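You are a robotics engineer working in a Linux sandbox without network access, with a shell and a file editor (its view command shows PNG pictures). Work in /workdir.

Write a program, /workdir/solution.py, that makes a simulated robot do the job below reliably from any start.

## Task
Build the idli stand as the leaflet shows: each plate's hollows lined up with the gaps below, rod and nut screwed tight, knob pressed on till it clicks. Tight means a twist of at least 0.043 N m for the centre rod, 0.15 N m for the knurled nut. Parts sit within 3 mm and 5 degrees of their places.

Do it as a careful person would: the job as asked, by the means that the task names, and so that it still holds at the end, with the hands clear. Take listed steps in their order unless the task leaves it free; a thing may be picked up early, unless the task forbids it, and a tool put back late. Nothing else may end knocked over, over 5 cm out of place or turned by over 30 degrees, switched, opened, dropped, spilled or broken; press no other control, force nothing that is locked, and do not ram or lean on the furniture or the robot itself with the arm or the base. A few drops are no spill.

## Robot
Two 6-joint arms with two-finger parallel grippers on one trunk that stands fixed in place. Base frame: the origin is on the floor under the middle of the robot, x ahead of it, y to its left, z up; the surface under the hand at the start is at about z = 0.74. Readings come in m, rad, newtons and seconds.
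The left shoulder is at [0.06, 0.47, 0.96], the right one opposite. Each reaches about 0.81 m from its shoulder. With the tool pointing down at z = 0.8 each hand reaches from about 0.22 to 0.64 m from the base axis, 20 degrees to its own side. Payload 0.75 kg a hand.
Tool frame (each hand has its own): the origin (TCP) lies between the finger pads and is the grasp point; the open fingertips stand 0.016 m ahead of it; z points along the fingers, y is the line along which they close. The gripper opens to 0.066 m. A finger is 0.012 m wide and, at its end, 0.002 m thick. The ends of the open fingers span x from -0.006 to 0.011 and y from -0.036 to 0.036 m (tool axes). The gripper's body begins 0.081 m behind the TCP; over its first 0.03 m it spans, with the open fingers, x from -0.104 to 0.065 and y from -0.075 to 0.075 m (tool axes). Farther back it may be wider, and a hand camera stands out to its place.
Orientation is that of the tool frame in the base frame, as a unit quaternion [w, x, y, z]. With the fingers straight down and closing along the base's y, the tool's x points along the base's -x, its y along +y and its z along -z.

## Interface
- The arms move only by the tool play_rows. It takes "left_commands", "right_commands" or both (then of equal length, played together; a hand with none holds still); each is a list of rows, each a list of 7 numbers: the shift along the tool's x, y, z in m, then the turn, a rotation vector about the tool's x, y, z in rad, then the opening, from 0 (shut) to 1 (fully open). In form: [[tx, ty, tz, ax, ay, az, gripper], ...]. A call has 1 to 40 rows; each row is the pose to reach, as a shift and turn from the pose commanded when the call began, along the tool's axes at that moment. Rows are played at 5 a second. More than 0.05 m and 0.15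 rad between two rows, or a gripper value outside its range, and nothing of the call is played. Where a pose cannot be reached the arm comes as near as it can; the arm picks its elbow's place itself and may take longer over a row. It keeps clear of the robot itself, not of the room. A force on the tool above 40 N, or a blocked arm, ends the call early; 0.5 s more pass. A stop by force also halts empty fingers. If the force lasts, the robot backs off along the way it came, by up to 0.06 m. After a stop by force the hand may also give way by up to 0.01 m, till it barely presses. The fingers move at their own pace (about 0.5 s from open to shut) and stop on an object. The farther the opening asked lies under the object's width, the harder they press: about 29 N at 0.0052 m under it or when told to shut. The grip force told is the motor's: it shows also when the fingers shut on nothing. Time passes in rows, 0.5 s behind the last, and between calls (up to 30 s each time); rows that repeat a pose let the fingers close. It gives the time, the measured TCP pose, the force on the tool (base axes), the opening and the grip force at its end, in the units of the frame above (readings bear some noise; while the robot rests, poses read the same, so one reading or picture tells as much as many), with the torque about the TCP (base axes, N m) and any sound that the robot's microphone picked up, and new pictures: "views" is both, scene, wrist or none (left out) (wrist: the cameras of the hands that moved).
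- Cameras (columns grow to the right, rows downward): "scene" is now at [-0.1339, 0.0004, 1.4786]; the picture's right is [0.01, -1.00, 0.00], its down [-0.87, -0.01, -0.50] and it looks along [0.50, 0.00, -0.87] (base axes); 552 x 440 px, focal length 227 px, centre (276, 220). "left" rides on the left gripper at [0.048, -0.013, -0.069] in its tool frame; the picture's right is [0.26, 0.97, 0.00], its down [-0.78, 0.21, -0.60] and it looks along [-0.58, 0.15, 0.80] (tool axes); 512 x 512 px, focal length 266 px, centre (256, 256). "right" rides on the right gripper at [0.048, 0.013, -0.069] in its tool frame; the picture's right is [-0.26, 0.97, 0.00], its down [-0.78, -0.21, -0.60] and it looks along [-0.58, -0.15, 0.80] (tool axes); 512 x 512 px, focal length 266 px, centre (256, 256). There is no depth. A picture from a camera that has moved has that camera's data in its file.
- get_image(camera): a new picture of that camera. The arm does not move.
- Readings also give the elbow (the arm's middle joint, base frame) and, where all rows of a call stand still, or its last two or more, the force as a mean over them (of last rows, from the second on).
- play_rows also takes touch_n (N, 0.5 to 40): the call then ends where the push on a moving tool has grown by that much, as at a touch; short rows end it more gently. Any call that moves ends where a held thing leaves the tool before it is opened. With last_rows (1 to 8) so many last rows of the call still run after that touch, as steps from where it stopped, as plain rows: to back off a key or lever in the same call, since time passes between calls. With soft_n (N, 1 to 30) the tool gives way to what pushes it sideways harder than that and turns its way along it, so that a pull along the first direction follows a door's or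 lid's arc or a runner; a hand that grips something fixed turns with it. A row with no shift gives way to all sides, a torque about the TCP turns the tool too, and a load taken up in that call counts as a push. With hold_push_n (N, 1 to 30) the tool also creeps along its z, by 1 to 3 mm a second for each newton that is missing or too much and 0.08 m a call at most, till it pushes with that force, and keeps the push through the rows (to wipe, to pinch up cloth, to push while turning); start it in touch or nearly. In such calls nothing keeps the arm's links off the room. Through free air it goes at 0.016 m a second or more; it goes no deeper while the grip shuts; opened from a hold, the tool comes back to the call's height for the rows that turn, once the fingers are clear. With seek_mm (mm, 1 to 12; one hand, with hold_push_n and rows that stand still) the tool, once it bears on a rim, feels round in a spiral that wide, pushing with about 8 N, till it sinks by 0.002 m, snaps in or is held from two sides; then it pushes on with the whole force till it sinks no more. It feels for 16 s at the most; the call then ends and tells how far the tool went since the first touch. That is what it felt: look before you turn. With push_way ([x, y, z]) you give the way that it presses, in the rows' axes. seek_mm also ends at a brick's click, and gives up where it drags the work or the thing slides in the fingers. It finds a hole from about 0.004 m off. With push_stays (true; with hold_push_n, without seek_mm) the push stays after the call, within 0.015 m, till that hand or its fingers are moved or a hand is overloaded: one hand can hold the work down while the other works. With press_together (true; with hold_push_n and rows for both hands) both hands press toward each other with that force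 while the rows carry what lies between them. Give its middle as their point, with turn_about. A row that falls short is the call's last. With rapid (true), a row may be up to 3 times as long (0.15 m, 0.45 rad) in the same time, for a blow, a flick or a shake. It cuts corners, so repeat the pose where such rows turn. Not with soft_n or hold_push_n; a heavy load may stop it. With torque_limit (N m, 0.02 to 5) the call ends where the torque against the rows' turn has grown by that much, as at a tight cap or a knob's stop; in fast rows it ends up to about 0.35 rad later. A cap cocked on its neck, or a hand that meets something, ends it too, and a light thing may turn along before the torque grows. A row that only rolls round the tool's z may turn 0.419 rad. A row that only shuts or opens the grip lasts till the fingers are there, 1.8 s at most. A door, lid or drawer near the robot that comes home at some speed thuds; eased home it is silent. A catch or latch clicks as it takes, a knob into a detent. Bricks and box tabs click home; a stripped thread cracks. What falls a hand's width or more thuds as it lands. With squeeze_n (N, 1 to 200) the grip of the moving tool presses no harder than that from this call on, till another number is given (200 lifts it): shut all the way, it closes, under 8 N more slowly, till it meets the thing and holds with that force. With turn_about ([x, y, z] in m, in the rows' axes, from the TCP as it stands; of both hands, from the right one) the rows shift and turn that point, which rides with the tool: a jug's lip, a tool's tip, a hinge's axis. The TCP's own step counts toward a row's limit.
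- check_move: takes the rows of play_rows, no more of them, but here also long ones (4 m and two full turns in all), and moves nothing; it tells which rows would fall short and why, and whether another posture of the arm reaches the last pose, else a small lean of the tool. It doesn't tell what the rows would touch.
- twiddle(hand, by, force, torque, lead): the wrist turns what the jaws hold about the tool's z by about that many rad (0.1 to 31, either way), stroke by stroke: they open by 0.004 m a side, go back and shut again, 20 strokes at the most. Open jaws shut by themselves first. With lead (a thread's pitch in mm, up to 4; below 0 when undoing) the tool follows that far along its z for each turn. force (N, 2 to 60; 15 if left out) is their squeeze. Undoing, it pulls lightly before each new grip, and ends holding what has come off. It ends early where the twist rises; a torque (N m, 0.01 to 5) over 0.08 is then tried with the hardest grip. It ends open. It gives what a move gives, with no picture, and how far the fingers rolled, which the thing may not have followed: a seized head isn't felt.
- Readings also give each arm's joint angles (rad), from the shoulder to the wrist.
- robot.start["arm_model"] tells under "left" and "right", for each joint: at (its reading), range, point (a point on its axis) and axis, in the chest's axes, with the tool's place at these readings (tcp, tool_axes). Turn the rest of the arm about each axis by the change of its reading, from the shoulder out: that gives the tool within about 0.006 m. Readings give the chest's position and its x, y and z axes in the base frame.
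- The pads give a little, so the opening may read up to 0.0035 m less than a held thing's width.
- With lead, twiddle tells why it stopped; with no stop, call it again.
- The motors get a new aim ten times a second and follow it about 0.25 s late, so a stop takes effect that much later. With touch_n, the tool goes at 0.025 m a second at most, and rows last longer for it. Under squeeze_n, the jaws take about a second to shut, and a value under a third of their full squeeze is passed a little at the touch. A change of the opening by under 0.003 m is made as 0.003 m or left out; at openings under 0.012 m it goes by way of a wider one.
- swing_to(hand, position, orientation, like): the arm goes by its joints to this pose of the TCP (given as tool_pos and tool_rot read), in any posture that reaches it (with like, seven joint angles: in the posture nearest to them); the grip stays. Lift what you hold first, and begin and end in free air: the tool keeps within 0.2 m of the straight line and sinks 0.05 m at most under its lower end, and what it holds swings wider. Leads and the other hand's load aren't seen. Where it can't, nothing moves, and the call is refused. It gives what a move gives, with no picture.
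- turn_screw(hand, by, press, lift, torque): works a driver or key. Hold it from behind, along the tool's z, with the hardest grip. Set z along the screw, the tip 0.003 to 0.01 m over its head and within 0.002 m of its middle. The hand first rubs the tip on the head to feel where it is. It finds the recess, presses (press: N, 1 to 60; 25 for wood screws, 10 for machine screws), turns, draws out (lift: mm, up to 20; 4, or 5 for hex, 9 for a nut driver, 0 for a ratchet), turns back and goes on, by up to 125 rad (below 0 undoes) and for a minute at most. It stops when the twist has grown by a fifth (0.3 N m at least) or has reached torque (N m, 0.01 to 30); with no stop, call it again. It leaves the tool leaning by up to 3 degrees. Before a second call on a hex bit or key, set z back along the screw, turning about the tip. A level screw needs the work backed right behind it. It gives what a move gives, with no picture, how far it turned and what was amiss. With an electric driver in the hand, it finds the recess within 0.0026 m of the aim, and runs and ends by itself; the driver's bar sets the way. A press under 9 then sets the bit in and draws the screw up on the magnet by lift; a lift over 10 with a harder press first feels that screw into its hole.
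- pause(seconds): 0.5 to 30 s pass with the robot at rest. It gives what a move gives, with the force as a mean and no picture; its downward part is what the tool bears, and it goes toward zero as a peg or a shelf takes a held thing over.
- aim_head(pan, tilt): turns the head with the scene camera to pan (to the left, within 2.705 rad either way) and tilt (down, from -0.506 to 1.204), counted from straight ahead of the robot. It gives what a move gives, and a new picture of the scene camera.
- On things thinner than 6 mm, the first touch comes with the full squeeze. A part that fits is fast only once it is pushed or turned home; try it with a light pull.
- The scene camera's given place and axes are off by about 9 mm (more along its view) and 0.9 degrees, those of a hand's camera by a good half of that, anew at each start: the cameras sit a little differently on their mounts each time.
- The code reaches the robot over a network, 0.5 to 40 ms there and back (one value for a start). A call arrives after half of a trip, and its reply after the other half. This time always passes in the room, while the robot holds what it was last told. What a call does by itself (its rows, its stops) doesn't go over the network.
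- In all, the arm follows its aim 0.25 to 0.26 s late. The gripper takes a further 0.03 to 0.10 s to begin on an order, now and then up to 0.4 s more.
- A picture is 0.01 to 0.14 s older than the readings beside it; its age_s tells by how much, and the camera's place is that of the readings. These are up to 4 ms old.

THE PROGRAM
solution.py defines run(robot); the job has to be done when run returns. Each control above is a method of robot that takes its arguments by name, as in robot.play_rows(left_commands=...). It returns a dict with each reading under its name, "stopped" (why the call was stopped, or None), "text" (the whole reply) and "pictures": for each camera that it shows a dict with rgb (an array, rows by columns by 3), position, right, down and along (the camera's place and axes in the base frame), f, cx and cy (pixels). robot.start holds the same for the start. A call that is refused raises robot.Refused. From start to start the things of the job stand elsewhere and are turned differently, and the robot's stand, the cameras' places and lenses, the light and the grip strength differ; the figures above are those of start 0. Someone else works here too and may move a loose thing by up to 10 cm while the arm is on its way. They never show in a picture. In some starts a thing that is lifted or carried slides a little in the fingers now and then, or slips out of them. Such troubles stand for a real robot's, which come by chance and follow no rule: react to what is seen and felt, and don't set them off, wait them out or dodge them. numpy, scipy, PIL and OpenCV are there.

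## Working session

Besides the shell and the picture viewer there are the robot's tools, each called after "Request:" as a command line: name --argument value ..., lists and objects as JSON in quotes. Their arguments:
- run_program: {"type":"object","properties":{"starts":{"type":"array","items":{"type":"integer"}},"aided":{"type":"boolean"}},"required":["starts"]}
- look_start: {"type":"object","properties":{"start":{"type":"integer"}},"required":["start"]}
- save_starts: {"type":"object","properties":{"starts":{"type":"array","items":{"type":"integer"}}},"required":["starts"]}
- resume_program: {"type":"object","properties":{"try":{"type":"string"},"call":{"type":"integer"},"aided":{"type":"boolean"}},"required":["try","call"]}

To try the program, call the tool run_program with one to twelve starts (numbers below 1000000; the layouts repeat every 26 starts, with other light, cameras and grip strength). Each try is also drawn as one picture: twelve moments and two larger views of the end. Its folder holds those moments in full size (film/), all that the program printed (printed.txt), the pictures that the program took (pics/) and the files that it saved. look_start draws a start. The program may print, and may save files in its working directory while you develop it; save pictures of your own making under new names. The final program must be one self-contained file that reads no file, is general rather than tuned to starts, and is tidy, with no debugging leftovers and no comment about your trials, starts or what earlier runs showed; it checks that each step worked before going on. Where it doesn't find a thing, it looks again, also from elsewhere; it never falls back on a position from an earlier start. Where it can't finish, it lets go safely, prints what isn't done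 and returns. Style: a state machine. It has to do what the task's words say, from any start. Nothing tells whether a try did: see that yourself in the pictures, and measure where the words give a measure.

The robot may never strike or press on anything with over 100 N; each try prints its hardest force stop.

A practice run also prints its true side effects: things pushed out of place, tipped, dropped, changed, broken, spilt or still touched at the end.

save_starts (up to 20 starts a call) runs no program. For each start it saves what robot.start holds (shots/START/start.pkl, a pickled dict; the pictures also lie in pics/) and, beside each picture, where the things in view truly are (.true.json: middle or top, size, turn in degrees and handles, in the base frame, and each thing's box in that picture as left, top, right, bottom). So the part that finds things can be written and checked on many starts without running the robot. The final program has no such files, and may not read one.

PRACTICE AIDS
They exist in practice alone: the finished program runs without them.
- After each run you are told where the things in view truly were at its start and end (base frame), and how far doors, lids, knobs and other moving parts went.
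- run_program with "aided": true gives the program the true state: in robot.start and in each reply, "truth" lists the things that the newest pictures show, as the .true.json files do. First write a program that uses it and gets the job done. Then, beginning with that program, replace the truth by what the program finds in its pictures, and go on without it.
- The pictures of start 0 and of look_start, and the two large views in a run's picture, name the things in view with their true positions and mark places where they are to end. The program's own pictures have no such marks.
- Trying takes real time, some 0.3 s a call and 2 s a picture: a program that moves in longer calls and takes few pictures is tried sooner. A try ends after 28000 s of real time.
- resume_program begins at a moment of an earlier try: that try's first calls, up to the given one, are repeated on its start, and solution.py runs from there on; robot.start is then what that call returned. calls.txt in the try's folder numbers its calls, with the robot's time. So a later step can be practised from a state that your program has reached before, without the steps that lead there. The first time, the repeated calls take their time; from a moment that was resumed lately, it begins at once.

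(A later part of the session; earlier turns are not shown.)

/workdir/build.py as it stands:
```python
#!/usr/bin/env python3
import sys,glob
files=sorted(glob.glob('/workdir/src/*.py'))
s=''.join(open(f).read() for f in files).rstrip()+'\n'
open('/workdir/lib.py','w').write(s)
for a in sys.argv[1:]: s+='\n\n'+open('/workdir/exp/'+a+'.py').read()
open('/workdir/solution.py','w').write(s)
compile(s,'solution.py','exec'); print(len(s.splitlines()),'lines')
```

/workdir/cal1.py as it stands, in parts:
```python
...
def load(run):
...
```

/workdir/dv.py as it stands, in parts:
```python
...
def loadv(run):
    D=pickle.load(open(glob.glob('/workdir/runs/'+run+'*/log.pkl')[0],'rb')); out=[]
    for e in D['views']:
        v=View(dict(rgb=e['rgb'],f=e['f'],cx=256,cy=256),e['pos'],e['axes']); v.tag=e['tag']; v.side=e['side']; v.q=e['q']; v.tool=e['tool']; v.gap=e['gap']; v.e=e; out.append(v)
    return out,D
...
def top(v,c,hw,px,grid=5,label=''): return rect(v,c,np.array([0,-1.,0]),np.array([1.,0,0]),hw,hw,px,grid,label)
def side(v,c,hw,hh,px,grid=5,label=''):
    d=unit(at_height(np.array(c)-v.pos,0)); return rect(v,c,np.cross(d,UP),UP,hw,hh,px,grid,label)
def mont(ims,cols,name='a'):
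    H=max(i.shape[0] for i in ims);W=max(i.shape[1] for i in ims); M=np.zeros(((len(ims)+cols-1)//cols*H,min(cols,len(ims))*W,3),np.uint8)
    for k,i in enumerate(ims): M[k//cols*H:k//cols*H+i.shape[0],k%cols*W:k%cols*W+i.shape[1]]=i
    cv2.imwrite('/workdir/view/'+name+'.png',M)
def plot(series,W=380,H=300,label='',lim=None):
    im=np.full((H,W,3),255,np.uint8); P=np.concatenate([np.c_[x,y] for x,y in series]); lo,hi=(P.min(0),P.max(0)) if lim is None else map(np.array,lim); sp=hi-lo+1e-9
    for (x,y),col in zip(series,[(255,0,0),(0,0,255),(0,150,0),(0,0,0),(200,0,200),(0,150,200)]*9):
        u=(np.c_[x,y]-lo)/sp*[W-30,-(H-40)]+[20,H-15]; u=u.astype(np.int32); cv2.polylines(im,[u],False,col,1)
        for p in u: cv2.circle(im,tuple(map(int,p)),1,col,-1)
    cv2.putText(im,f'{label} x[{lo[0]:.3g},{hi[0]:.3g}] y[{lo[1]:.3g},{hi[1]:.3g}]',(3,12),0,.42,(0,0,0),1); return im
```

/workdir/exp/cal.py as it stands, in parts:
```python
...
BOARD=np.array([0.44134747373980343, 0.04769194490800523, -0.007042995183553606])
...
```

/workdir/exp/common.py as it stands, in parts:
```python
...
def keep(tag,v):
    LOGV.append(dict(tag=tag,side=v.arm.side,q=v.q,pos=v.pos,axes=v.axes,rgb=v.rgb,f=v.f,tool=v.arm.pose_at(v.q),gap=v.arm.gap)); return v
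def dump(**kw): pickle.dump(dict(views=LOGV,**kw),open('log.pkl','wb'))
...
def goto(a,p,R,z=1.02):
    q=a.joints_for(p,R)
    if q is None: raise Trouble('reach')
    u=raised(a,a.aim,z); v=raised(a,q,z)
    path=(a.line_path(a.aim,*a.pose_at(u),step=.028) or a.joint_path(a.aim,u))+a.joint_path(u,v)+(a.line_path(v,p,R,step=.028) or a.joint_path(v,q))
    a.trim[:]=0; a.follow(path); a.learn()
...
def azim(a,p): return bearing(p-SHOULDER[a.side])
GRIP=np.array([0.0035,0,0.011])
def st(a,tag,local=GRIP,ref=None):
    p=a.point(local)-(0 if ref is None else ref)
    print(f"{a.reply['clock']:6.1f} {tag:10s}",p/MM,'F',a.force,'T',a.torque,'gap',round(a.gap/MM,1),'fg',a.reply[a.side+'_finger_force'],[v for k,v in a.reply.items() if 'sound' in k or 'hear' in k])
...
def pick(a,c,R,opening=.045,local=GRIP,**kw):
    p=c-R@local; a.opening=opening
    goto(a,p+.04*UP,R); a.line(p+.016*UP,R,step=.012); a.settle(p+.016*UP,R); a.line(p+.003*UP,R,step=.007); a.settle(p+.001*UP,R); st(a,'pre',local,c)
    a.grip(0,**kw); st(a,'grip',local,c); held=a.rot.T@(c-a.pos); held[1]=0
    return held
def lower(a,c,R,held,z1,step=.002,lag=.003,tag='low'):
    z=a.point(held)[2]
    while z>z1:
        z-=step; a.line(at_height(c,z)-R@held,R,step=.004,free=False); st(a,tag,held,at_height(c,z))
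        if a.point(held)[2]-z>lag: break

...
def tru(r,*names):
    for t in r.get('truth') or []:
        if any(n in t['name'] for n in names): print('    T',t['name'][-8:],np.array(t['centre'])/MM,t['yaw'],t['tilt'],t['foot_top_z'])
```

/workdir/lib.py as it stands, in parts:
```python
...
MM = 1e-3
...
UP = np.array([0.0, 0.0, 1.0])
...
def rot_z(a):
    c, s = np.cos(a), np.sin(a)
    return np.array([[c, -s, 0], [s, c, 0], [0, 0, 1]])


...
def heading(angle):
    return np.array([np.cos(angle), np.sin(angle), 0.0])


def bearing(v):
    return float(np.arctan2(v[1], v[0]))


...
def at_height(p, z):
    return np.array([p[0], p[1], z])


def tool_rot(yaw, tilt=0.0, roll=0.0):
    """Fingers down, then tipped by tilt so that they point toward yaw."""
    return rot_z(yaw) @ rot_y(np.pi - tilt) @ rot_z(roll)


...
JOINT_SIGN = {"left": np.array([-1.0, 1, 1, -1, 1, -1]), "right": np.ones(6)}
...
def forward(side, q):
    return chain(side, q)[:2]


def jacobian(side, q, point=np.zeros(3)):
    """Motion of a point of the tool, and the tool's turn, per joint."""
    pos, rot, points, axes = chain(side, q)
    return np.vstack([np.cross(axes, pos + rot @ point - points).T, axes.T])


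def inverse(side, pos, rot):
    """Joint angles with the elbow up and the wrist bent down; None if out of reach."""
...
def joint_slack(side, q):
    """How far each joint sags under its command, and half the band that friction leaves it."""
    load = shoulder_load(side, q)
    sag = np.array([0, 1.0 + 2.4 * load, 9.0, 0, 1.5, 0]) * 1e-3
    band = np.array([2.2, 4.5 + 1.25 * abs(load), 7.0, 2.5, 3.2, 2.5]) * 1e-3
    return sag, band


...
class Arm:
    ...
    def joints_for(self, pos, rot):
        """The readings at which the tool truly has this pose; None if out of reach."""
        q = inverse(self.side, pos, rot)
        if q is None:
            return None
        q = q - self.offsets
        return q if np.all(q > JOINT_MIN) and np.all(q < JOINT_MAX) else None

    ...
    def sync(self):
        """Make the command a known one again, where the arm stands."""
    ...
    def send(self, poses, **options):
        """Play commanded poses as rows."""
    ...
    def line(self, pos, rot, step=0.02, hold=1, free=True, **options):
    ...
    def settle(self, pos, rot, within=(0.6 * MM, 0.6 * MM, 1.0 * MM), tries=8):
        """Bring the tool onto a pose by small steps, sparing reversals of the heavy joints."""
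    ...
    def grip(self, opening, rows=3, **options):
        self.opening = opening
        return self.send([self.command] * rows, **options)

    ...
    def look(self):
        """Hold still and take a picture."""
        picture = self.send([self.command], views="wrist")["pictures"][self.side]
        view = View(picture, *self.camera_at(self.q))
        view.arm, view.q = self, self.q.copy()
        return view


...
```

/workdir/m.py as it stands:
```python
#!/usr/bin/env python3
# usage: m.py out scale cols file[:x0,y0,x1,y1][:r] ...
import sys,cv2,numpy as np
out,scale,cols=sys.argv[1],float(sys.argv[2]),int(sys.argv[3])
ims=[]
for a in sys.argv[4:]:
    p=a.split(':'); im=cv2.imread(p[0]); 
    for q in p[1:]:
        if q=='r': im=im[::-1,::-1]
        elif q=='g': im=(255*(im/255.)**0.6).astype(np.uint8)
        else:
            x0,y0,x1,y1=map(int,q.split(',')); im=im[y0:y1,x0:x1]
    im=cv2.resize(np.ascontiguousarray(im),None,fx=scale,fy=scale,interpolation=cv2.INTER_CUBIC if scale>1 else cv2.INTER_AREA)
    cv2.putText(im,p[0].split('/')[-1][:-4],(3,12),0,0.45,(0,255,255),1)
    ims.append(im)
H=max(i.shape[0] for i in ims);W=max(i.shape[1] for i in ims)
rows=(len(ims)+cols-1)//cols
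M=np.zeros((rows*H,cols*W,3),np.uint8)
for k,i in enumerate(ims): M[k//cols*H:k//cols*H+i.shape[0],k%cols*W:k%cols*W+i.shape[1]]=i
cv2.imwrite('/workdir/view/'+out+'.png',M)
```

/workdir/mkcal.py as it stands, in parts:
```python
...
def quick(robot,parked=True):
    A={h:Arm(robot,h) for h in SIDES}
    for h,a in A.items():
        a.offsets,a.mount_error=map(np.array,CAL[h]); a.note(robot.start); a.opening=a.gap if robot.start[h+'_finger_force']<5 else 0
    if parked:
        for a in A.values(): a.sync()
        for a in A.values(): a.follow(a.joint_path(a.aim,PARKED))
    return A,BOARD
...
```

View /workdir/view/b.png

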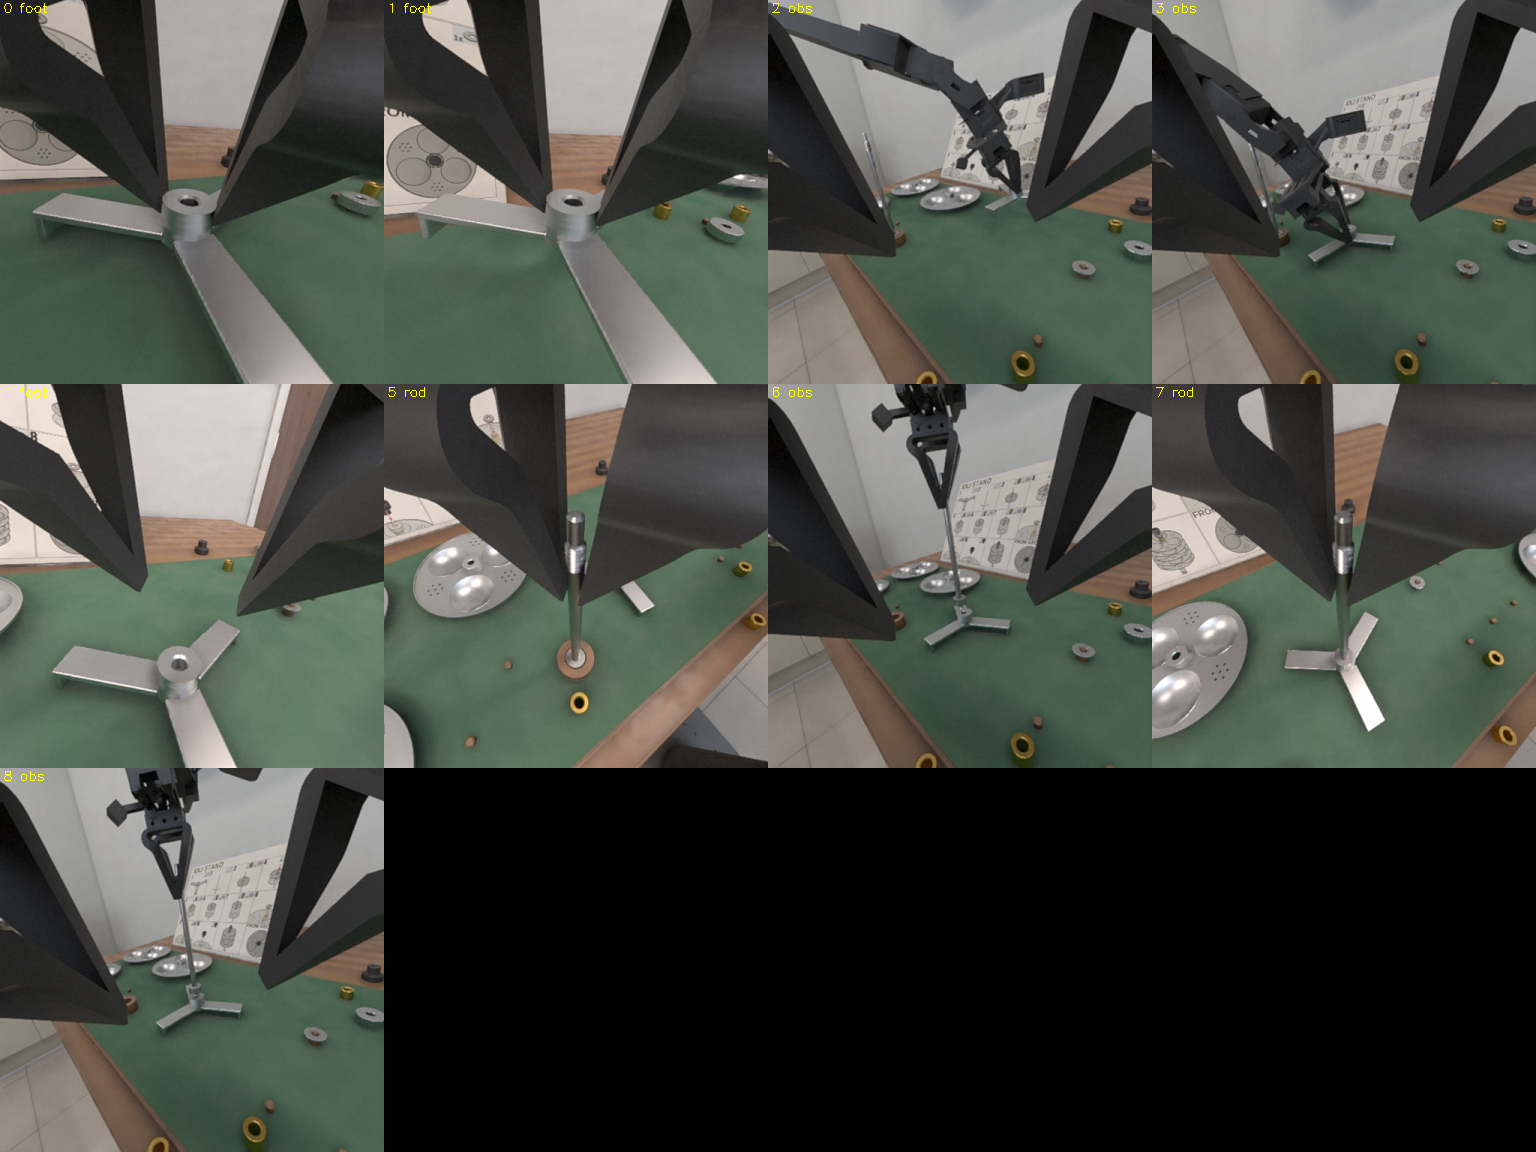

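```bash
cd /workdir && cat >> exp/common.py <<'E'
def roll(a,angle,step=.4,**kw):
    p,R=a.command; n=int(abs(angle)/step)+1
    r=a.send([(p,R@rot_z(angle*(k+1)/n)) for k in range(n)],**kw); a.aim=a.aim.copy(); a.aim[5]=a.q[5]; return r
def rollq(a): return a.q[5]*JOINT_SIGN[a.side][5]
E
cat > exp/tw.py <<'E'
def run(robot):
    A,board=quick(robot,False); a,b=A['left'],A['right']; b.sync(); a.sync(); st(a,'start'); tot=0
    keep('obs',b.look())
    for k in range(9):
        n=4; d=(2.8-rollq(a))/n; out=[]
        for i in range(n):
            q0=rollq(a); roll(a,d); tot+=rollq(a)-q0; cq=inverse('left',*a.command)
            out.append((a.torque[2],(-cq[5]-rollq(a))*1e3))
        st(a,'stroke'); print('turns',round(tot/6.283,2),np.array(out).T.ravel())
        a.grip(.02); keep('obs',b.look()); tru(b.reply,'rod','foot')
        roll(a,-2.8-rollq(a)); a.grip(0)
    dump()
E
./build.py common cal tw
```

```text
592 lines
```

Request:
resume_program --try "015_start16" --call 59 --aided true

```text
start 16: the program ran to its end; ended at 190 s after 75 calls; force stops 0; side effects: idli rod is still touched; picture: runs/017_start16/film.png
truly, at the start (base frame, m): three-legged stand foot middle [0.528, 0.029, 0.766], turned 24.0 degrees; idli plate middle [0.531, 0.4, 0.764], turned -80.0 degrees; spacer sleeve middle [0.312, 0.193, 0.759], turned -59.0 degrees; idli plate middle [0.359, 0.395, 0.764], turned -15.0 degrees; spacer sleeve middle [0.264, -0.032, 0.747], turned 2.0 degrees; idli plate middle [0.52, 0.225, 0.764], turned -50.0 degrees; spacer sleeve middle [0.526, -0.183, 0.759], turned 69.0 degrees; idli plate middle [0.606, -0.302, 0.762], turned -94.0 degrees; spacer sleeve middle [0.562, -0.093, 0.759], turned 92.0 degrees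; idli plate middle [0.334, -0.31, 0.764], turned -177.0 degrees; spacer sleeve middle [0.317, -0.082, 0.759], turned 96.0 degrees; wide washer middle [0.445, -0.085, 0.763], turned -90.0 degrees; centre rod middle [0.345, 0.175, 0.845], turned -90.0 degrees; knurled nut middle [0.515, -0.124, 0.758], turned 71.0 degrees; black lifting knob middle [0.667, -0.111, 0.753], turned 144.0 degrees; green work board middle [0.445, 0.05, 0.755], turned -90.0 degrees
truly, at the end (base frame, m): three-legged stand foot middle [0.403, 0.066, 0.767], turned -83.0 degrees; idli plate middle [0.531, 0.4, 0.764], turned -80.0 degrees; idli plate middle [0.359, 0.395, 0.764], turned -15.0 degrees; spacer sleeve middle [0.264, -0.032, 0.747], turned 2.0 degrees; idli plate middle [0.52, 0.225, 0.764], turned -50.0 degrees; idli plate middle [0.604, -0.302, 0.762], turned -94.0 degrees; spacer sleeve middle [0.562, -0.093, 0.759], turned 92.0 degrees; idli plate middle [0.334, -0.31, 0.764], turned -177.0 degrees; spacer sleeve middle [0.317, -0.082, 0.759], turned 96.0 degrees; wide washer middle [0.445, -0.085, 0.763], turned -90.0 degrees; centre rod middle [0.414, 0.066, 0.866], turned 75.0 degrees; knurled nut middle [0.515, -0.124, 0.758], turned 71.0 degrees; black lifting knob middle [0.667, -0.111, 0.753], turned 144.0 degrees; green work board middle [0.445, 0.05, 0.755], turned -90.0 degrees; idli stand leaflet middle [0.759, 0.248, 0.873], turned -95.0 degrees
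  82.8 start      [407.36  69.25 929.75] F [ 6.5 -8.8  3.5] T [0.25 0.24 0.01] gap 7.0 fg 30.8 []
  87.2 stroke     [412.71  64.37 930.29] F [ 8.8 -9.9  2.6] T [0.13 0.24 0.01] gap 7.0 fg 31.6 []
turns 0.44 [ 0.04  0.   -0.01  0.01  6.84  3.54  7.82 11.65]
    T and foot [410.  56. 766.] -16.0 0 [0.752, 0.78]
    T ntre rod [413.  68. 872.] 111.0 0 [0.779, 0.964]
  99.5 stroke     [413.1   64.87 931.4 ] F [ 2.  -2.8  0.2] T [0.14 0.14 0.02] gap 7.0 fg 30.5 []
turns 1.33 [0.03 0.01 0.   0.02 5.56 3.78 2.69 3.27]
    T and foot [413.  80. 766.] -175.0 0 [0.752, 0.78]
    T ntre rod [414.  67. 871.] 151.0 0 [0.779, 0.964]
 111.6 stroke     [413.35  64.72 931.19] F [ 1.9 -3.1  0.5] T [0.07 0.21 0.01] gap 7.0 fg 31.4 []
turns 2.22 [-0.05  0.    0.    0.01  5.35  8.77  6.34  7.25]
    T and foot [426.  61. 766.] 60.0 0 [0.752, 0.78]
    T ntre rod [415.  67. 871.] -166.0 0 [0.778, 0.963]
 123.6 stroke     [413.8   66.55 930.99] F [ 2.2 -1.7  0.9] T [0.2  0.24 0.05] gap 7.0 fg 31.1 []
turns 3.11 [-0.01  0.03  0.03  0.05  3.37  7.14  7.19  8.79]
    T and foot [418.  58. 766.] 6.0 0 [0.752, 0.78]
    T ntre rod [417.  71. 870.] -128.0 0 [0.777, 0.962]
 135.6 stroke     [413.68  65.61 929.38] F [ 7.9 -7.7  2.1] T [0.21 0.21 0.02] gap 7.0 fg 31.0 []
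turns 3.99 [-0.02 -0.02  0.01  0.02  1.98  5.39  4.45  9.95]
    T and foot [407.  79. 766.] -149.0 0 [0.752, 0.78]
    T ntre rod [413.  68. 869.] -87.0 0 [0.776, 0.962]
 147.6 stroke     [412.82  64.28 931.53] F [ 2.2 -2.9 -0.2] T [-0.01 -0.11  0.02] gap 7.0 fg 30.6 []
turns 4.88 [ 0.02  0.02  0.01  0.02  5.45 10.5   6.31  3.67]
    T and foot [419.  78. 766.] 156.0 0 [0.752, 0.78]
    T ntre rod [414.  67. 868.] -45.0 0 [0.776, 0.961]
 159.6 stroke     [413.79  64.87 931.84] F [ 4.1 -5.1  1.4] T [0.09 0.23 0.03] gap 7.0 fg 30.8 []
turns 5.77 [0.04 0.05 0.   0.03 6.02 5.67 6.12 5.06]
    T and foot [424.  77. 766.] 137.0 0 [0.752, 0.78]
    T ntre rod [415.  68. 867.] -8.0 0 [0.774, 0.96]
 171.8 stroke     [413.91  65.3  931.7 ] F [ 2.  -1.9  0.3] T [0.14 0.16 0.01] gap 7.0 fg 31.1 []
turns 6.66 [0.   0.05 0.05 0.01 6.58 4.37 3.26 3.5 ]
    T and foot [415.  54. 766.] -9.0 0 [0.752, 0.78]
    T ntre rod [416.  67. 866.] 32.0 0 [0.774, 0.959]
 183.8 stroke     [414.23  64.88 930.87] F [ 6.2 -7.9  2.7] T [ 0.13  0.21 -0.01] gap 7.0 fg 31.0 []
turns 7.55 [ 0.   -0.02  0.02 -0.01  2.45  4.47  5.21  4.67]
    T and foot [403.  65. 766.] -84.0 0 [0.752, 0.78]
    T ntre rod [416.  66. 866.] 75.0 0 [0.773, 0.958]
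```

```bash
cd /workdir
cat > t.py <<'E'
from dv import *
L=pickle.load(open('runs/012_start0/log.pkl','rb'))
E=np.array([e['c']-e['q'] for e in L]); T=np.array([jacobian('right',e['q']).T@np.r_[e['r'].get('right_mean force',e['r']['right_wrist_force']),e['r']['right_ft_torque']] for e in L])
n=len(L)//2
mont([plot([(E[:n,k]*1e3,T[:n,k]),(E[n:,k]*1e3,T[n:,k])],label=f'j{k+1}') for k in range(6)],3)
for k in range(6): print(k+1,[np.polyfit(E[s,k],T[s,k],1) for s in (slice(0,n),slice(n,None))])
E
python3 t.py
```

```text
1 [array([-53.83,  -0.05]), array([-25.14,  -0.02])]
2 [array([-144.66,   -1.81]), array([-111.88,   -1.7 ])]
3 [array([-188.48,   -1.03]), array([-202.16,   -1.61])]
4 [array([-17.01,   0.08]), array([-5.87,  0.01])]
5 [array([-42.48,  -0.01]), array([-34.74,   0.07])]
6 [array([-3.22, -0.02]), array([-6.77,  0.  ])]
```

View /workdir/view/a.png

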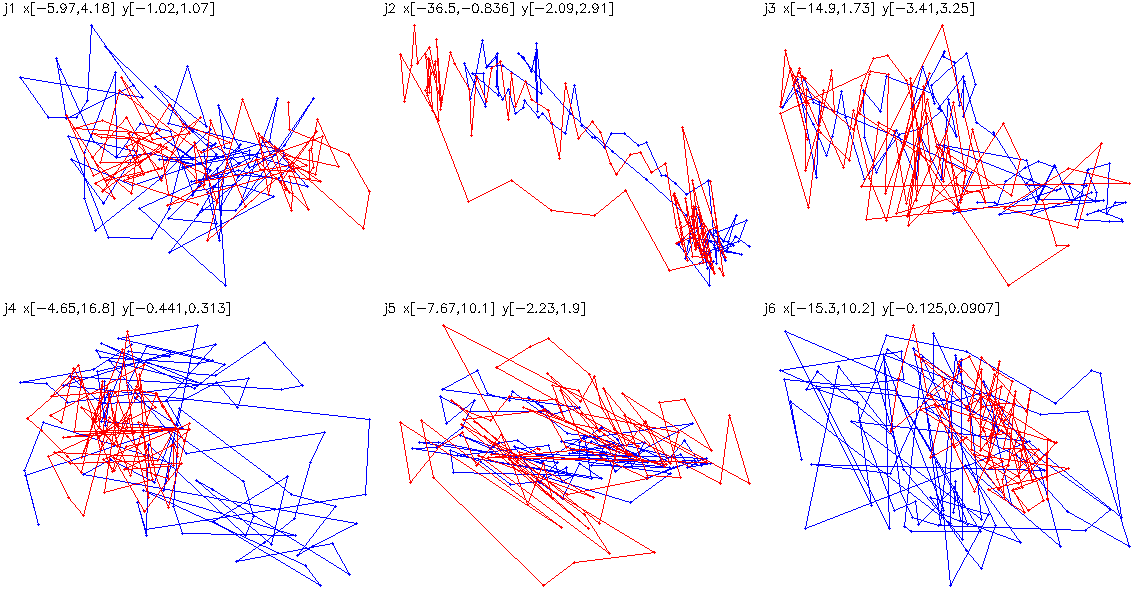

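```bash
cd /workdir && cat >> exp/common.py <<'E'
KJ=np.array([43,265,227,10.4,37,10.4])
def push(a,F,q=None,rows=2):
    q=a.q.copy() if q is None else q
    sag,band=joint_slack(a.side,q); c=q-sag+a.trim.mean(0)*[0,1,1,0,0,0]
    if F: c=c+jacobian(a.side,q+a.offsets)[:3].T@(-F*UP)/KJ; c[1]+=band[1]
    a.way[:]=0; a.aim=q; return a.send([forward(a.side,c)]*rows)
E
cat > exp/tw.py <<'E'
def run(robot):
    A,board=quick(robot,False); a,b=A['left'],A['right']; b.sync(); a.sync(); st(a,'start'); tot=0
    for k in range(11):
        push(a,8); st(a,'push')
        n=4; d=(2.8-rollq(a))/n; out=[]
        for i in range(n):
            q0=rollq(a); roll(a,d); tot+=rollq(a)-q0; cq=inverse('left',*a.command)
            out.append((a.torque[2],(-cq[5]-rollq(a))*1e3))
        st(a,'stroke'); print('turns',round(tot/6.283,2),np.array(out).T.ravel())
        push(a,0); a.grip(.02); keep('obs',b.look()); tru(b.reply,'rod','foot')
        roll(a,-2.8-rollq(a)); a.grip(0)
    dump()
E
./build.py common cal tw
```

```text
598 lines
```

Request:
resume_program --try "015_start16" --call 56 --aided true

```text
start 16: the program ran to its end; ended at 232 s after 112 calls; force stops 0; side effects: idli rod is still touched; picture: runs/018_start16/film.png
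truly, at the start (base frame, m): three-legged stand foot middle [0.528, 0.029, 0.766], turned 24.0 degrees; idli plate middle [0.531, 0.4, 0.764], turned -80.0 degrees; spacer sleeve middle [0.312, 0.193, 0.759], turned -59.0 degrees; idli plate middle [0.359, 0.395, 0.764], turned -15.0 degrees; spacer sleeve middle [0.264, -0.032, 0.747], turned 2.0 degrees; idli plate middle [0.52, 0.225, 0.764], turned -50.0 degrees; spacer sleeve middle [0.526, -0.183, 0.759], turned 69.0 degrees; idli plate middle [0.606, -0.302, 0.762], turned -94.0 degrees; spacer sleeve middle [0.562, -0.093, 0.759], turned 92.0 degrees; idli plate middle [0.334, -0.31, 0.764], turned -177.0 degrees; spacer sleeve middle [0.317, -0.082, 0.759], turned 96.0 degrees; wide washer middle [0.445, -0.085, 0.763], turned -90.0 degrees; centre rod middle [0.345, 0.175, 0.845], turned -90.0 degrees; knurled nut middle [0.515, -0.124, 0.758], turned 71.0 degrees; black lifting knob middle [0.667, -0.111, 0.753], turned 144.0 degrees; green work board middle [0.445, 0.05, 0.755], turned -90.0 degrees
truly, at the end (base frame, m): three-legged stand foot middle [0.409, 0.083, 0.767], turned 9.0 degrees; idli plate middle [0.531, 0.4, 0.764], turned -80.0 degrees; spacer sleeve middle [0.312, 0.193, 0.759], turned -59.0 degrees; idli plate middle [0.359, 0.395, 0.764], turned -15.0 degrees; spacer sleeve middle [0.264, -0.032, 0.747], turned 2.0 degrees; idli plate middle [0.52, 0.225, 0.764], turned -50.0 degrees; idli plate middle [0.605, -0.302, 0.762], turned -94.0 degrees; spacer sleeve middle [0.562, -0.093, 0.759], turned 92.0 degrees; idli plate middle [0.334, -0.31, 0.764], turned -177.0 degrees; spacer sleeve middle [0.317, -0.082, 0.759], turned 96.0 degrees; wide washer middle [0.445, -0.085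, 0.763], turned -90.0 degrees; centre rod middle [0.405, 0.093, 0.866], turned -107.0 degrees; knurled nut middle [0.515, -0.124, 0.758], turned 71.0 degrees; black lifting knob middle [0.667, -0.111, 0.753], turned 144.0 degrees; green work board middle [0.445, 0.05, 0.755], turned -90.0 degrees; idli stand leaflet middle [0.759, 0.248, 0.873], turned -95.0 degrees
ap 6.7 fg 31.1 []
turns 4.0 [0.02 0.01 0.03 0.08 6.35 6.45 4.04 3.71]
    T and foot [421.  58. 766.] 22.0 0 [0.752, 0.78]
    T ntre rod [416.  70. 867.] -94.0 0 [0.775, 0.96]
 148.8 push       [417.77  63.76 924.41] F [-4.   6.  10.4] T [-0.04 -0.07 -0.01] gap 7.0 fg 31.4 []
 154.1 stroke     [420.84  66.28 922.99] F [ 0.5 -0.8 11.2] T [0.06 0.18 0.  ] gap 7.0 fg 31.0 []
turns 4.89 [0.01 0.03 0.03 0.   6.4  8.12 5.67 7.56]
    T and foot [423.  59. 766.] 21.0 0 [0.752, 0.78]
    T ntre rod [418.  71. 866.] -53.0 0 [0.773, 0.959]
 162.6 push       [420.12  63.89 923.78] F [-4.1  4.5 10.6] T [-0.03  0.01  0.  ] gap 7.0 fg 30.8 []
 168.2 stroke     [424.86  67.27 922.16] F [-2.   3.1 10.2] T [0.11 0.33 0.03] gap 7.0 fg 31.2 []
turns 5.78 [ 0.03  0.03  0.01  0.03  6.29 10.12  3.52  1.5 ]
    T and foot [426.  60. 766.] 19.0 0 [0.752, 0.78]
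    T ntre rod [422.  72. 865.] -10.0 0 [0.772, 0.957]
 176.8 push       [423.22  65.84 920.77] F [ 3.1 -2.7 13.8] T [ 0.16  0.27 -0.01] gap 6.7 fg 31.0 []
 182.1 stroke     [424.66  68.41 914.07] F [-9.2 10.2  3.3] T [-0.17 -0.17  0.05] gap 7.0 fg 31.4 []
turns 6.67 [ 0.07  0.01  0.07  0.05 16.66  6.29 11.71 13.86]
    T and foot [427.  61. 766.] 19.0 0 [0.752, 0.78]
    T ntre rod [423.  73. 865.] -97.0 0 [0.772, 0.957]
 190.4 push       [423.56  66.23 915.65] F [-0.6  0.5 12.3] T [-0.08 -0.09  0.02] gap 7.0 fg 31.0 []
 195.9 stroke     [424.73  68.56 908.64] F [ 1.8 -2.6  7. ] T [0.12 0.05 0.07] gap 7.0 fg 31.3 []
turns 7.56 [ 0.08  0.07  0.1   0.07 13.56  9.02 11.98 12.99]
    T and foot [427.  61. 766.] 18.0 0 [0.752, 0.78]
    T ntre rod [423.  73. 865.] -97.0 0 [0.772, 0.957]
 204.4 push       [423.8   65.59 909.38] F [-8.9 10.1 10.8] T [-0.22 -0.16  0.  ] gap 7.0 fg 30.9 []
  >> stopped in row 4 (left hand): the held thing left the tool; the commanded pose is now the measured one
 210.2 stroke     [427.42  71.68 896.97] F [-7.3  8.1 -2.9] T [-0.21 -0.06  0.02] gap 0.0 fg 24.2 []
turns 8.45 [ 0.05 -0.03  0.06  0.02 14.94  5.85 15.22  3.67]
    T and foot [427.  49. 769.] -4.0 3 [0.75, 0.787]
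    T ntre rod [424.  58. 868.] -120.0 3 [0.775, 0.961]
 218.9 push       [435.48  73.69 898.69] F [-2.3  3.1  1.4] T [-0.11 -0.04  0.04] gap 0.0 fg 24.2 []
 224.5 stroke     [434.6   74.26 895.  ] F [-3.4  3.   1.3] T [-0.21 -0.08  0.01] gap 0.0 fg 24.9 []
turns 9.34 [ 0.02  0.05  0.07  0.01 12.34 12.66 12.06 10.98]
    T and foot [408.  73. 778.] -42.0 13 [0.752, 0.805]
    T ntre rod [431.  99. 871.] -158.0 13 [0.778, 0.964]
```

```bash
cd /workdir && head -20 runs/018_start16/printed.txt | cut -c1-110; tail -45 runs/018_start16/calls.txt | head -12| tr '\n' ';'; cat > t.py <<'E'
from dv import *
V,_=loadv('018'); W,_=loadv('015')
mont([side(W[6],[.408,.067,.79],25,30,6,label='790'),side(V[0],[.410,.066,.79],25,30,6),side(V[7],[.420,.07,.79],25,30,6),top(W[7],[.408,.067,.80],25,6)],4)
E
python3 t.py
```

```text
  80.0 start      [405.75  70.59 931.37] F [ 1.5 -1.8 -0.7] T [-0.03  0.01 -0.04] gap 7.0 fg 31.0 []
  81.0 push       [407.1   70.1  929.99] F [ 7.3 -8.5 14.4] T [0.19 0.16 0.01] gap 7.0 fg 30.7 []
  84.6 stroke     [413.48  65.86 929.49] F [-0.9  0.5  9.5] T [-0.01  0.05 -0.02] gap 7.0 fg 31.3 []
turns 0.44 [-0.01  0.01  0.   -0.02  7.43  5.94  9.99 10.31]
    T and foot [417.  57. 766.] 24.0 0 [0.752, 0.78]
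    T ntre rod [412.  68. 872.] 111.0 0 [0.779, 0.964]
  93.2 push       [411.68  63.38 929.96] F [-4.6  3.9 10.4] T [-0.08 -0.12  0.02] gap 7.0 fg 31.4 []
  98.8 stroke     [413.53  64.85 928.22] F [ 1.8 -2.3 13.9] T [-0.07 -0.02  0.01] gap 6.7 fg 30.9 []
turns 1.33 [0.02 0.01 0.02 0.01 5.63 6.86 6.46 5.19]
    T and foot [417.  57. 766.] 24.0 0 [0.752, 0.78]
    T ntre rod [412.  69. 870.] 149.0 0 [0.778, 0.963]
 107.3 push       [411.71  63.04 927.48] F [-2.7  3.2 10.2] T [0.04 0.02 0.03] gap 6.7 fg 31.2 []
 112.6 stroke     [413.67  64.53 926.24] F [-1.9  3.7 10.5] T [ 0.06 -0.03  0.02] gap 6.7 fg 31.1 []
turns 2.22 [-0.02  0.   -0.01  0.02  1.89  5.76  4.2   6.29]
    T and foot [417.  57. 766.] 24.0 0 [0.752, 0.78]
    T ntre rod [412.  69. 869.] -168.0 0 [0.777, 0.962]
 121.1 push       [412.31  61.82 927.84] F [-7.8  9.4  8.7] T [-0.19 -0.2   0.03] gap 7.0 fg 31.0 []
 126.4 stroke     [415.77  64.59 926.38] F [-4.1  4.5  9.3] T [-0.03  0.23  0.01] gap 7.0 fg 31.2 []
turns 3.11 [0.05 0.06 0.01 0.01 8.53 9.9  6.68 8.58]
    T and foot [418.  57. 766.] 23.0 0 [0.752, 0.78]
124 169.2 s play_rows;125 170.5 s play_rows;126 171.2 s play_rows;127 174.5 s play_rows;128 175.8 s play_rows;129 176.8 s play_rows;130 178.1 s play_rows;131 179.4 s play_rows;132 180.7 s play_rows;133 182.1 s play_rows;134 183.0 s play_rows;135 184.1 s play_rows;
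```

View /workdir/view/a.png

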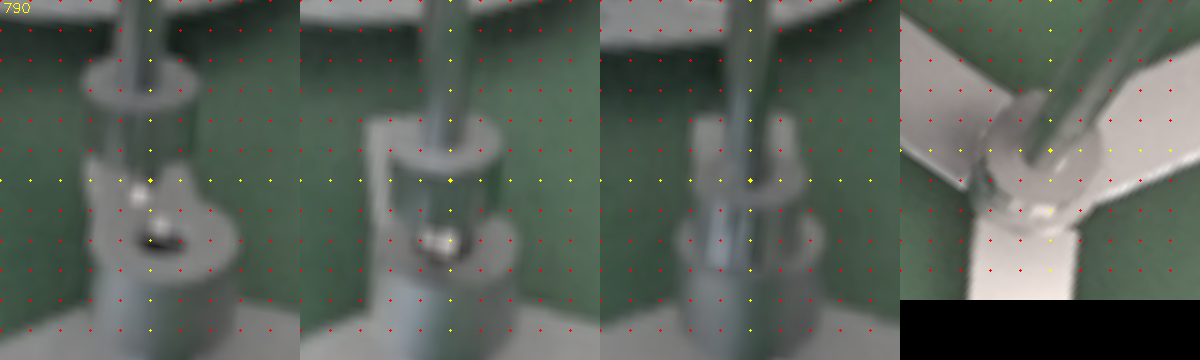

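```bash
cd /workdir
cat > exp/tw.py <<'E'
def run(robot):
    A,board=quick(robot,False); a,b=A['left'],A['right']; b.sync(); a.sync(); st(a,'start'); tot=0
    R=tool_rot(azim(a,a.pos),0); c=at_height(a.pos,.925)
    a.line(c,a.rot); a.settle(c,a.rot)
    roll(a,-1.5-rollq(a)); a.grip(0)
    for lim in (.02,.03,.04,.05,.06,.07,.08,.1):
        push(a,4); q0=rollq(a); r=roll(a,.4,step=.05,torque_limit=lim); print(lim,round(rollq(a)-q0,3),a.torque[2],a.pos[2].round(4))
        a.sync(); roll(a,-.01)
    a.grip(.03); keep('obs',b.look()); tru(b.reply,'rod','foot')
    c=a.pos.copy(); a.line(at_height(a.pos,1.0),a.rot)
    az=azim(a,c); g=at_height(c,.7875); R=tool_rot(az+.75,.92); a.opening=.045
    goto(a,g-R@GRIP-.06*heading(az+.75)+.02*UP,R); keep('near',a.look()); a.line(g-R@GRIP,R,step=.01); a.settle(g-R@GRIP,R); keep('near',a.look()); a.grip(0); st(a,'collar',GRIP,g)
    keep('obs',b.look()); tru(b.reply,'rod','foot')
    for k in range(1,5):
        R=tool_rot(az+.75-.12*k,.92); a.line(g-.006*UP-R@GRIP,R,step=.008,free=False); st(a,'turn',GRIP,g); b.look(); tru(b.reply,'rod','foot')
    a.line(g-R@GRIP,R,free=False); a.grip(.045); a.line(a.pos-.05*heading(az+.3)+.02*UP,R); keep('obs',b.look()); tru(b.reply,'rod','foot')
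    dump()
E
./build.py common cal tw
```

```text
603 lines
```

Request:
resume_program --try "018_start16" --call 136 --aided true

```text
start 16: the program ran to its end; ended at 253 s after 60 calls; force stops 0; side effects: none; picture: runs/019_start16/film.png
truly, at the start (base frame, m): three-legged stand foot middle [0.528, 0.029, 0.766], turned 24.0 degrees; idli plate middle [0.531, 0.4, 0.764], turned -80.0 degrees; spacer sleeve middle [0.312, 0.193, 0.759], turned -59.0 degrees; idli plate middle [0.359, 0.395, 0.764], turned -15.0 degrees; spacer sleeve middle [0.264, -0.032, 0.747], turned 2.0 degrees; idli plate middle [0.52, 0.225, 0.764], turned -50.0 degrees; spacer sleeve middle [0.526, -0.183, 0.759], turned 69.0 degrees; idli plate middle [0.606, -0.302, 0.762], turned -94.0 degrees; spacer sleeve middle [0.562, -0.093, 0.759], turned 92.0 degrees; idli plate middle [0.334, -0.31, 0.764], turned -177.0 degrees; spacer sleeve middle [0.317, -0.082, 0.759], turned 96.0 degrees; wide washer middle [0.445, -0.085, 0.763], turned -90.0 degrees; centre rod middle [0.345, 0.175, 0.845], turned -90.0 degrees; knurled nut middle [0.515, -0.124, 0.758], turned 71.0 degrees; black lifting knob middle [0.667, -0.111, 0.753], turned 144.0 degrees; green work board middle [0.445, 0.05, 0.755], turned -90.0 degrees
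truly, at the end (base frame, m): three-legged stand foot middle [0.424, 0.059, 0.766], turned 8.0 degrees; idli plate middle [0.531, 0.4, 0.764], turned -80.0 degrees; idli plate middle [0.359, 0.395, 0.764], turned -15.0 degrees; spacer sleeve middle [0.264, -0.032, 0.747], turned 2.0 degrees; idli plate middle [0.52, 0.225, 0.764], turned -50.0 degrees; idli plate middle [0.605, -0.302, 0.762], turned -94.0 degrees; spacer sleeve middle [0.562, -0.093, 0.759], turned 92.0 degrees; idli plate middle [0.334, -0.31, 0.764], turned -177.0 degrees; spacer sleeve middle [0.317, -0.082, 0.759], turned 96.0 degrees; wide washer middle [0.445, -0.085, 0.763], turned -90.0 degrees; centre rod middle [0.423, 0.072, 0.865], turned -108.0 degrees; knurled nut middle [0.515, -0.124, 0.758], turned 71.0 degrees; black lifting knob middle [0.667, -0.111, 0.753], turned 144.0 degrees; green work board middle [0.445, 0.05, 0.755], turned -90.0 degrees; idli stand leaflet middle [0.759, 0.248, 0.873], turned -95.0 degrees
 186.3 start      [424.63  68.34 914.55] F [-0.1  1.5 -2.2] T [0.04 0.04 0.  ] gap 19.9 fg 0.0 []
  >> stopped in row 2 (left hand): the torque grew by the amount asked; the commanded pose is now the measured one
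0.02 0.018 -0.11 0.9217
  >> stopped in row 3 (left hand): the torque grew by the amount asked; the commanded pose is now the measured one
0.03 0.024 -0.07 0.9216
  >> stopped in row 3 (left hand): the torque grew by the amount asked; the commanded pose is now the measured one
0.04 0.026 -0.05 0.9215
  >> stopped in row 3 (left hand): the torque grew by the amount asked; the commanded pose is now the measured one
0.05 0.04 -0.07 0.9213
  >> stopped in row 3 (left hand): the torque grew by the amount asked; the commanded pose is now the measured one
0.06 0.033 -0.03 0.9212
  >> stopped in row 3 (left hand): the torque grew by the amount asked; the commanded pose is now the measured one
0.07 0.024 -0.04 0.9212
0.08 0.395 0.08 0.9208
0.1 0.388 0.04 0.9205
    T and foot [425.  61. 766.] 20.0 0 [0.752, 0.78]
    T ntre rod [421.  73. 865.] -96.0 0 [0.772, 0.957]
 238.4 collar     [ 0.04 -0.15 -1.24] F [-3.08  4.39  3.89] T [0.02 0.08 0.03] gap 22.3 fg 31.1 []
    T and foot [429.  61. 766.] 29.0 0 [0.752, 0.78]
    T ntre rod [423.  72. 865.] -87.0 0 [0.772, 0.957]
 240.8 turn       [ 2.19 -1.41 -1.21] F [ 2.2 -6.9 -4.1] T [ 0.   -0.11  0.35] gap 22.1 fg 31.6 []
    T and foot [430.  60. 766.] 26.0 0 [0.752, 0.78]
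    T ntre rod [425.  71. 865.] -89.0 0 [0.772, 0.957]
 243.1 turn       [ 2.65 -1.82 -1.2 ] F [ 3.6 -6.4 -4.2] T [-0.05 -0.12  0.38] gap 22.3 fg 31.4 []
    T and foot [429.  59. 766.] 21.0 0 [0.752, 0.78]
    T ntre rod [425.  70. 865.] -94.0 0 [0.772, 0.957]
 245.3 turn       [ 1.97 -2.07 -1.28] F [ 3.9 -6.5 -3.6] T [-0.08 -0.11  0.36] gap 22.3 fg 30.8 []
    T and foot [427.  58. 766.] 14.0 0 [0.752, 0.78]
    T ntre rod [424.  70. 865.] -101.0 0 [0.772, 0.957]
 247.6 turn       [ 2.38 -2.52 -1.23] F [ 4.6 -8.8 -5.8] T [-0.19 -0.06  0.24] gap 22.3 fg 31.0 []
    T and foot [426.  57. 766.] 8.0 0 [0.752, 0.78]
    T ntre rod [424.  70. 865.] -108.0 0 [0.772, 0.957]
    T and foot [424.  59. 766.] 8.0 0 [0.752, 0.78]
    T ntre rod [423.  72. 865.] -108.0 0 [0.772, 0.957]
```

```bash
cd /workdir
cat > exp/pl.py <<'E'
tb=np.array([.445,.05,0])
def fix(p): return at_height(BOARD,0)+rot_z(BOARD[2])@(np.array(p)-tb)
def best_yaw(a,pts,tilt,c):
    S=[]
    for d in np.arange(-1.3,1.31,.1):
        R=tool_rot(azim(a,c)+d,tilt); Q=[a.joints_for(p-R@GRIP,R) for p in pts]
        if all(q is not None for q in Q): S.append((min(q[4] for q in Q)-.25*abs(d)-.2*max(abs(q[3]) for q in Q),d))
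    print('yaw',np.array(sorted(S)[-1])); return azim(a,c)+sorted(S)[-1][1]
def run(robot):
    A,board=quick(robot,False); a,b=A['left'],A['right']; b.sync(); a.sync()
    top=fix([.423,.072,.957]); hub=fix([.520,.225,.7735])
    R=tool_rot(best_yaw(a,[hub,hub+.05*UP],.91,hub),.91); held=pick(a,hub,R); keep('plate',a.look())
    a.line(a.pos+.05*UP,R); st(a,'lift'); keep('plate',a.look()); print(a.q,held)
    R=tool_rot(best_yaw(a,[at_height(top,z) for z in (.8,.85,.9,.99)],.91,top),.91)
    goto(a,top+.04*UP-R@held,R); keep('plate',a.look())
    e=np.cross(UP,heading(bearing(R[:,2])))
    for off in (5,4,3,2,0):
        c=top+e*off*MM
        a.line(c+.013*UP-R@held,R,step=.01); a.settle(c+.012*UP-R@held,R); keep('obs',b.look()); tru(b.reply,'rod')
        print('off',off); lower(a,c,R,held,.955,step=.004,lag=.0035); keep('obs',b.look()); tru(b.reply,'rod')
        if off: a.line(c+.02*UP-R@held,R,step=.01)
    lower(a,top,R,held,.82,step=.025,lag=.006); keep('plate',a.look()); lower(a,top,R,held,.79,step=.004,lag=.003)
    a.grip(.045); keep('obs',b.look()); tru(b.reply,'rod','foot','plate')
    a.line(a.pos-.07*heading(bearing(R[:,2]))+.03*UP,R); keep('plate',a.look())
    dump()
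E
./build.py common cal pl; tail -1 runs/019_start16/calls.txt
```

```text
611 lines
196 252.6 s play_rows
```

Request:
resume_program --try "019_start16" --call 196 --aided true

```text
start 16: the program crashed; ended at 276 s after 16 calls; force stops 0; side effects: none; picture: runs/020_start16/film.png
truly, at the start (base frame, m): three-legged stand foot middle [0.528, 0.029, 0.766], turned 24.0 degrees; idli plate middle [0.531, 0.4, 0.764], turned -80.0 degrees; spacer sleeve middle [0.312, 0.193, 0.759], turned -59.0 degrees; idli plate middle [0.359, 0.395, 0.764], turned -15.0 degrees; spacer sleeve middle [0.264, -0.032, 0.747], turned 2.0 degrees; idli plate middle [0.52, 0.225, 0.764], turned -50.0 degrees; spacer sleeve middle [0.526, -0.183, 0.759], turned 69.0 degrees; idli plate middle [0.606, -0.302, 0.762], turned -94.0 degrees; spacer sleeve middle [0.562, -0.093, 0.759], turned 92.0 degrees; idli plate middle [0.334, -0.31, 0.764], turned -177.0 degrees; spacer sleeve middle [0.317, -0.082, 0.759], turned 96.0 degrees; wide washer middle [0.445, -0.085, 0.763], turned -90.0 degrees; centre rod middle [0.345, 0.175, 0.845], turned -90.0 degrees; knurled nut middle [0.515, -0.124, 0.758], turned 71.0 degrees; black lifting knob middle [0.667, -0.111, 0.753], turned 144.0 degrees; green work board middle [0.445, 0.05, 0.755], turned -90.0 degrees
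truly, at the end (base frame, m): three-legged stand foot middle [0.424, 0.059, 0.766], turned 8.0 degrees; idli plate middle [0.531, 0.4, 0.764], turned -80.0 degrees; spacer sleeve middle [0.312, 0.193, 0.759], turned -59.0 degrees; idli plate middle [0.359, 0.395, 0.764], turned -15.0 degrees; spacer sleeve middle [0.264, -0.032, 0.747], turned 2.0 degrees; idli plate middle [0.515, 0.228, 0.764], turned -52.0 degrees; spacer sleeve middle [0.526, -0.183, 0.759], turned 69.0 degrees; idli plate middle [0.605, -0.302, 0.762], turned -94.0 degrees; spacer sleeve middle [0.562, -0.093, 0.759], turned 92.0 degrees; idli plate middle [0.334, -0.31, 0.764], turned -177.0 degrees; spacer sleeve middle [0.317, -0.082, 0.759], turned 96.0 degrees; wide washer middle [0.445, -0.085, 0.763], turned -90.0 degrees; centre rod middle [0.423, 0.072, 0.865], turned -108.0 degrees; knurled nut middle [0.515, -0.124, 0.758], turned 71.0 degrees; black lifting knob middle [0.667, -0.111, 0.753], turned 144.0 degrees; idli stand leaflet middle [0.759, 0.248, 0.873], turned -95.0 degrees
yaw [ 0.69 -1.3 ]
 270.0 pre        [ 0.18 -0.54  0.7 ] F [-0.6 -0.2  3.1] T [-0.15  0.09 -0.12] gap 45.4 fg 0.0 []
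 271.3 grip       [ 0.51 -0.5   0.56] F [0.88 0.73 5.12] T [-0.05  0.05 -0.23] gap 21.1 fg 31.4 []
 273.3 lift       [517.21 222.15 820.72] F [12.4 -3.  -7.2] T [-0.03 -0.15  0.21] gap 21.1 fg 31.0 []
[ 0.18  0.81  1.37  0.94  1.26 -2.14] [0.   0.   0.01]
yaw [ 0.74 -1.3 ]
  >> stopped in row 4 (left hand): the held thing left the tool; the commanded pose is now the measured one
STOP stopped in row 4 (left hand): the held thing left the tool; the commanded pose is now the measured one
Traceback (most recent call last):
  File "solution.py", line 605, in run
    a.line(c+.013*UP-R@held,R,step=.01); a.settle(c+.012*UP-R@held,R); keep('obs',b.look()); tru(b.reply,'rod')
    ~~~~~~^^^^^^^^^^^^^^^^^^^^^^^^^^^^^
  File "solution.py", line 324, in line
    reply = self.follow(path, hold, **options)
  File "solution.py", line 287, in follow
    reply = self.send(poses + poses[-1:] * hold, **options)
  File "solution.py", line 269, in send
    reply = self.note(self.robot.play_rows(**{self.side + "_commands": rows}, **options))
                      ~~~~~~~~~~~~~~~~~~~~^^^^^^^^^^^^^^^^^^^^^^^^^^^^^^^^^^^^^^^^^^^^^^
Refused: row 1 steps farther than a row can; nothing moved
```

```bash
cd /workdir && P=runs/020_start16/pics; ./m.py a 0.9 3 $(ls $P/*left.png | tail -3 | sed 's/$/:r:g/')
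```

```text
(no output)
```

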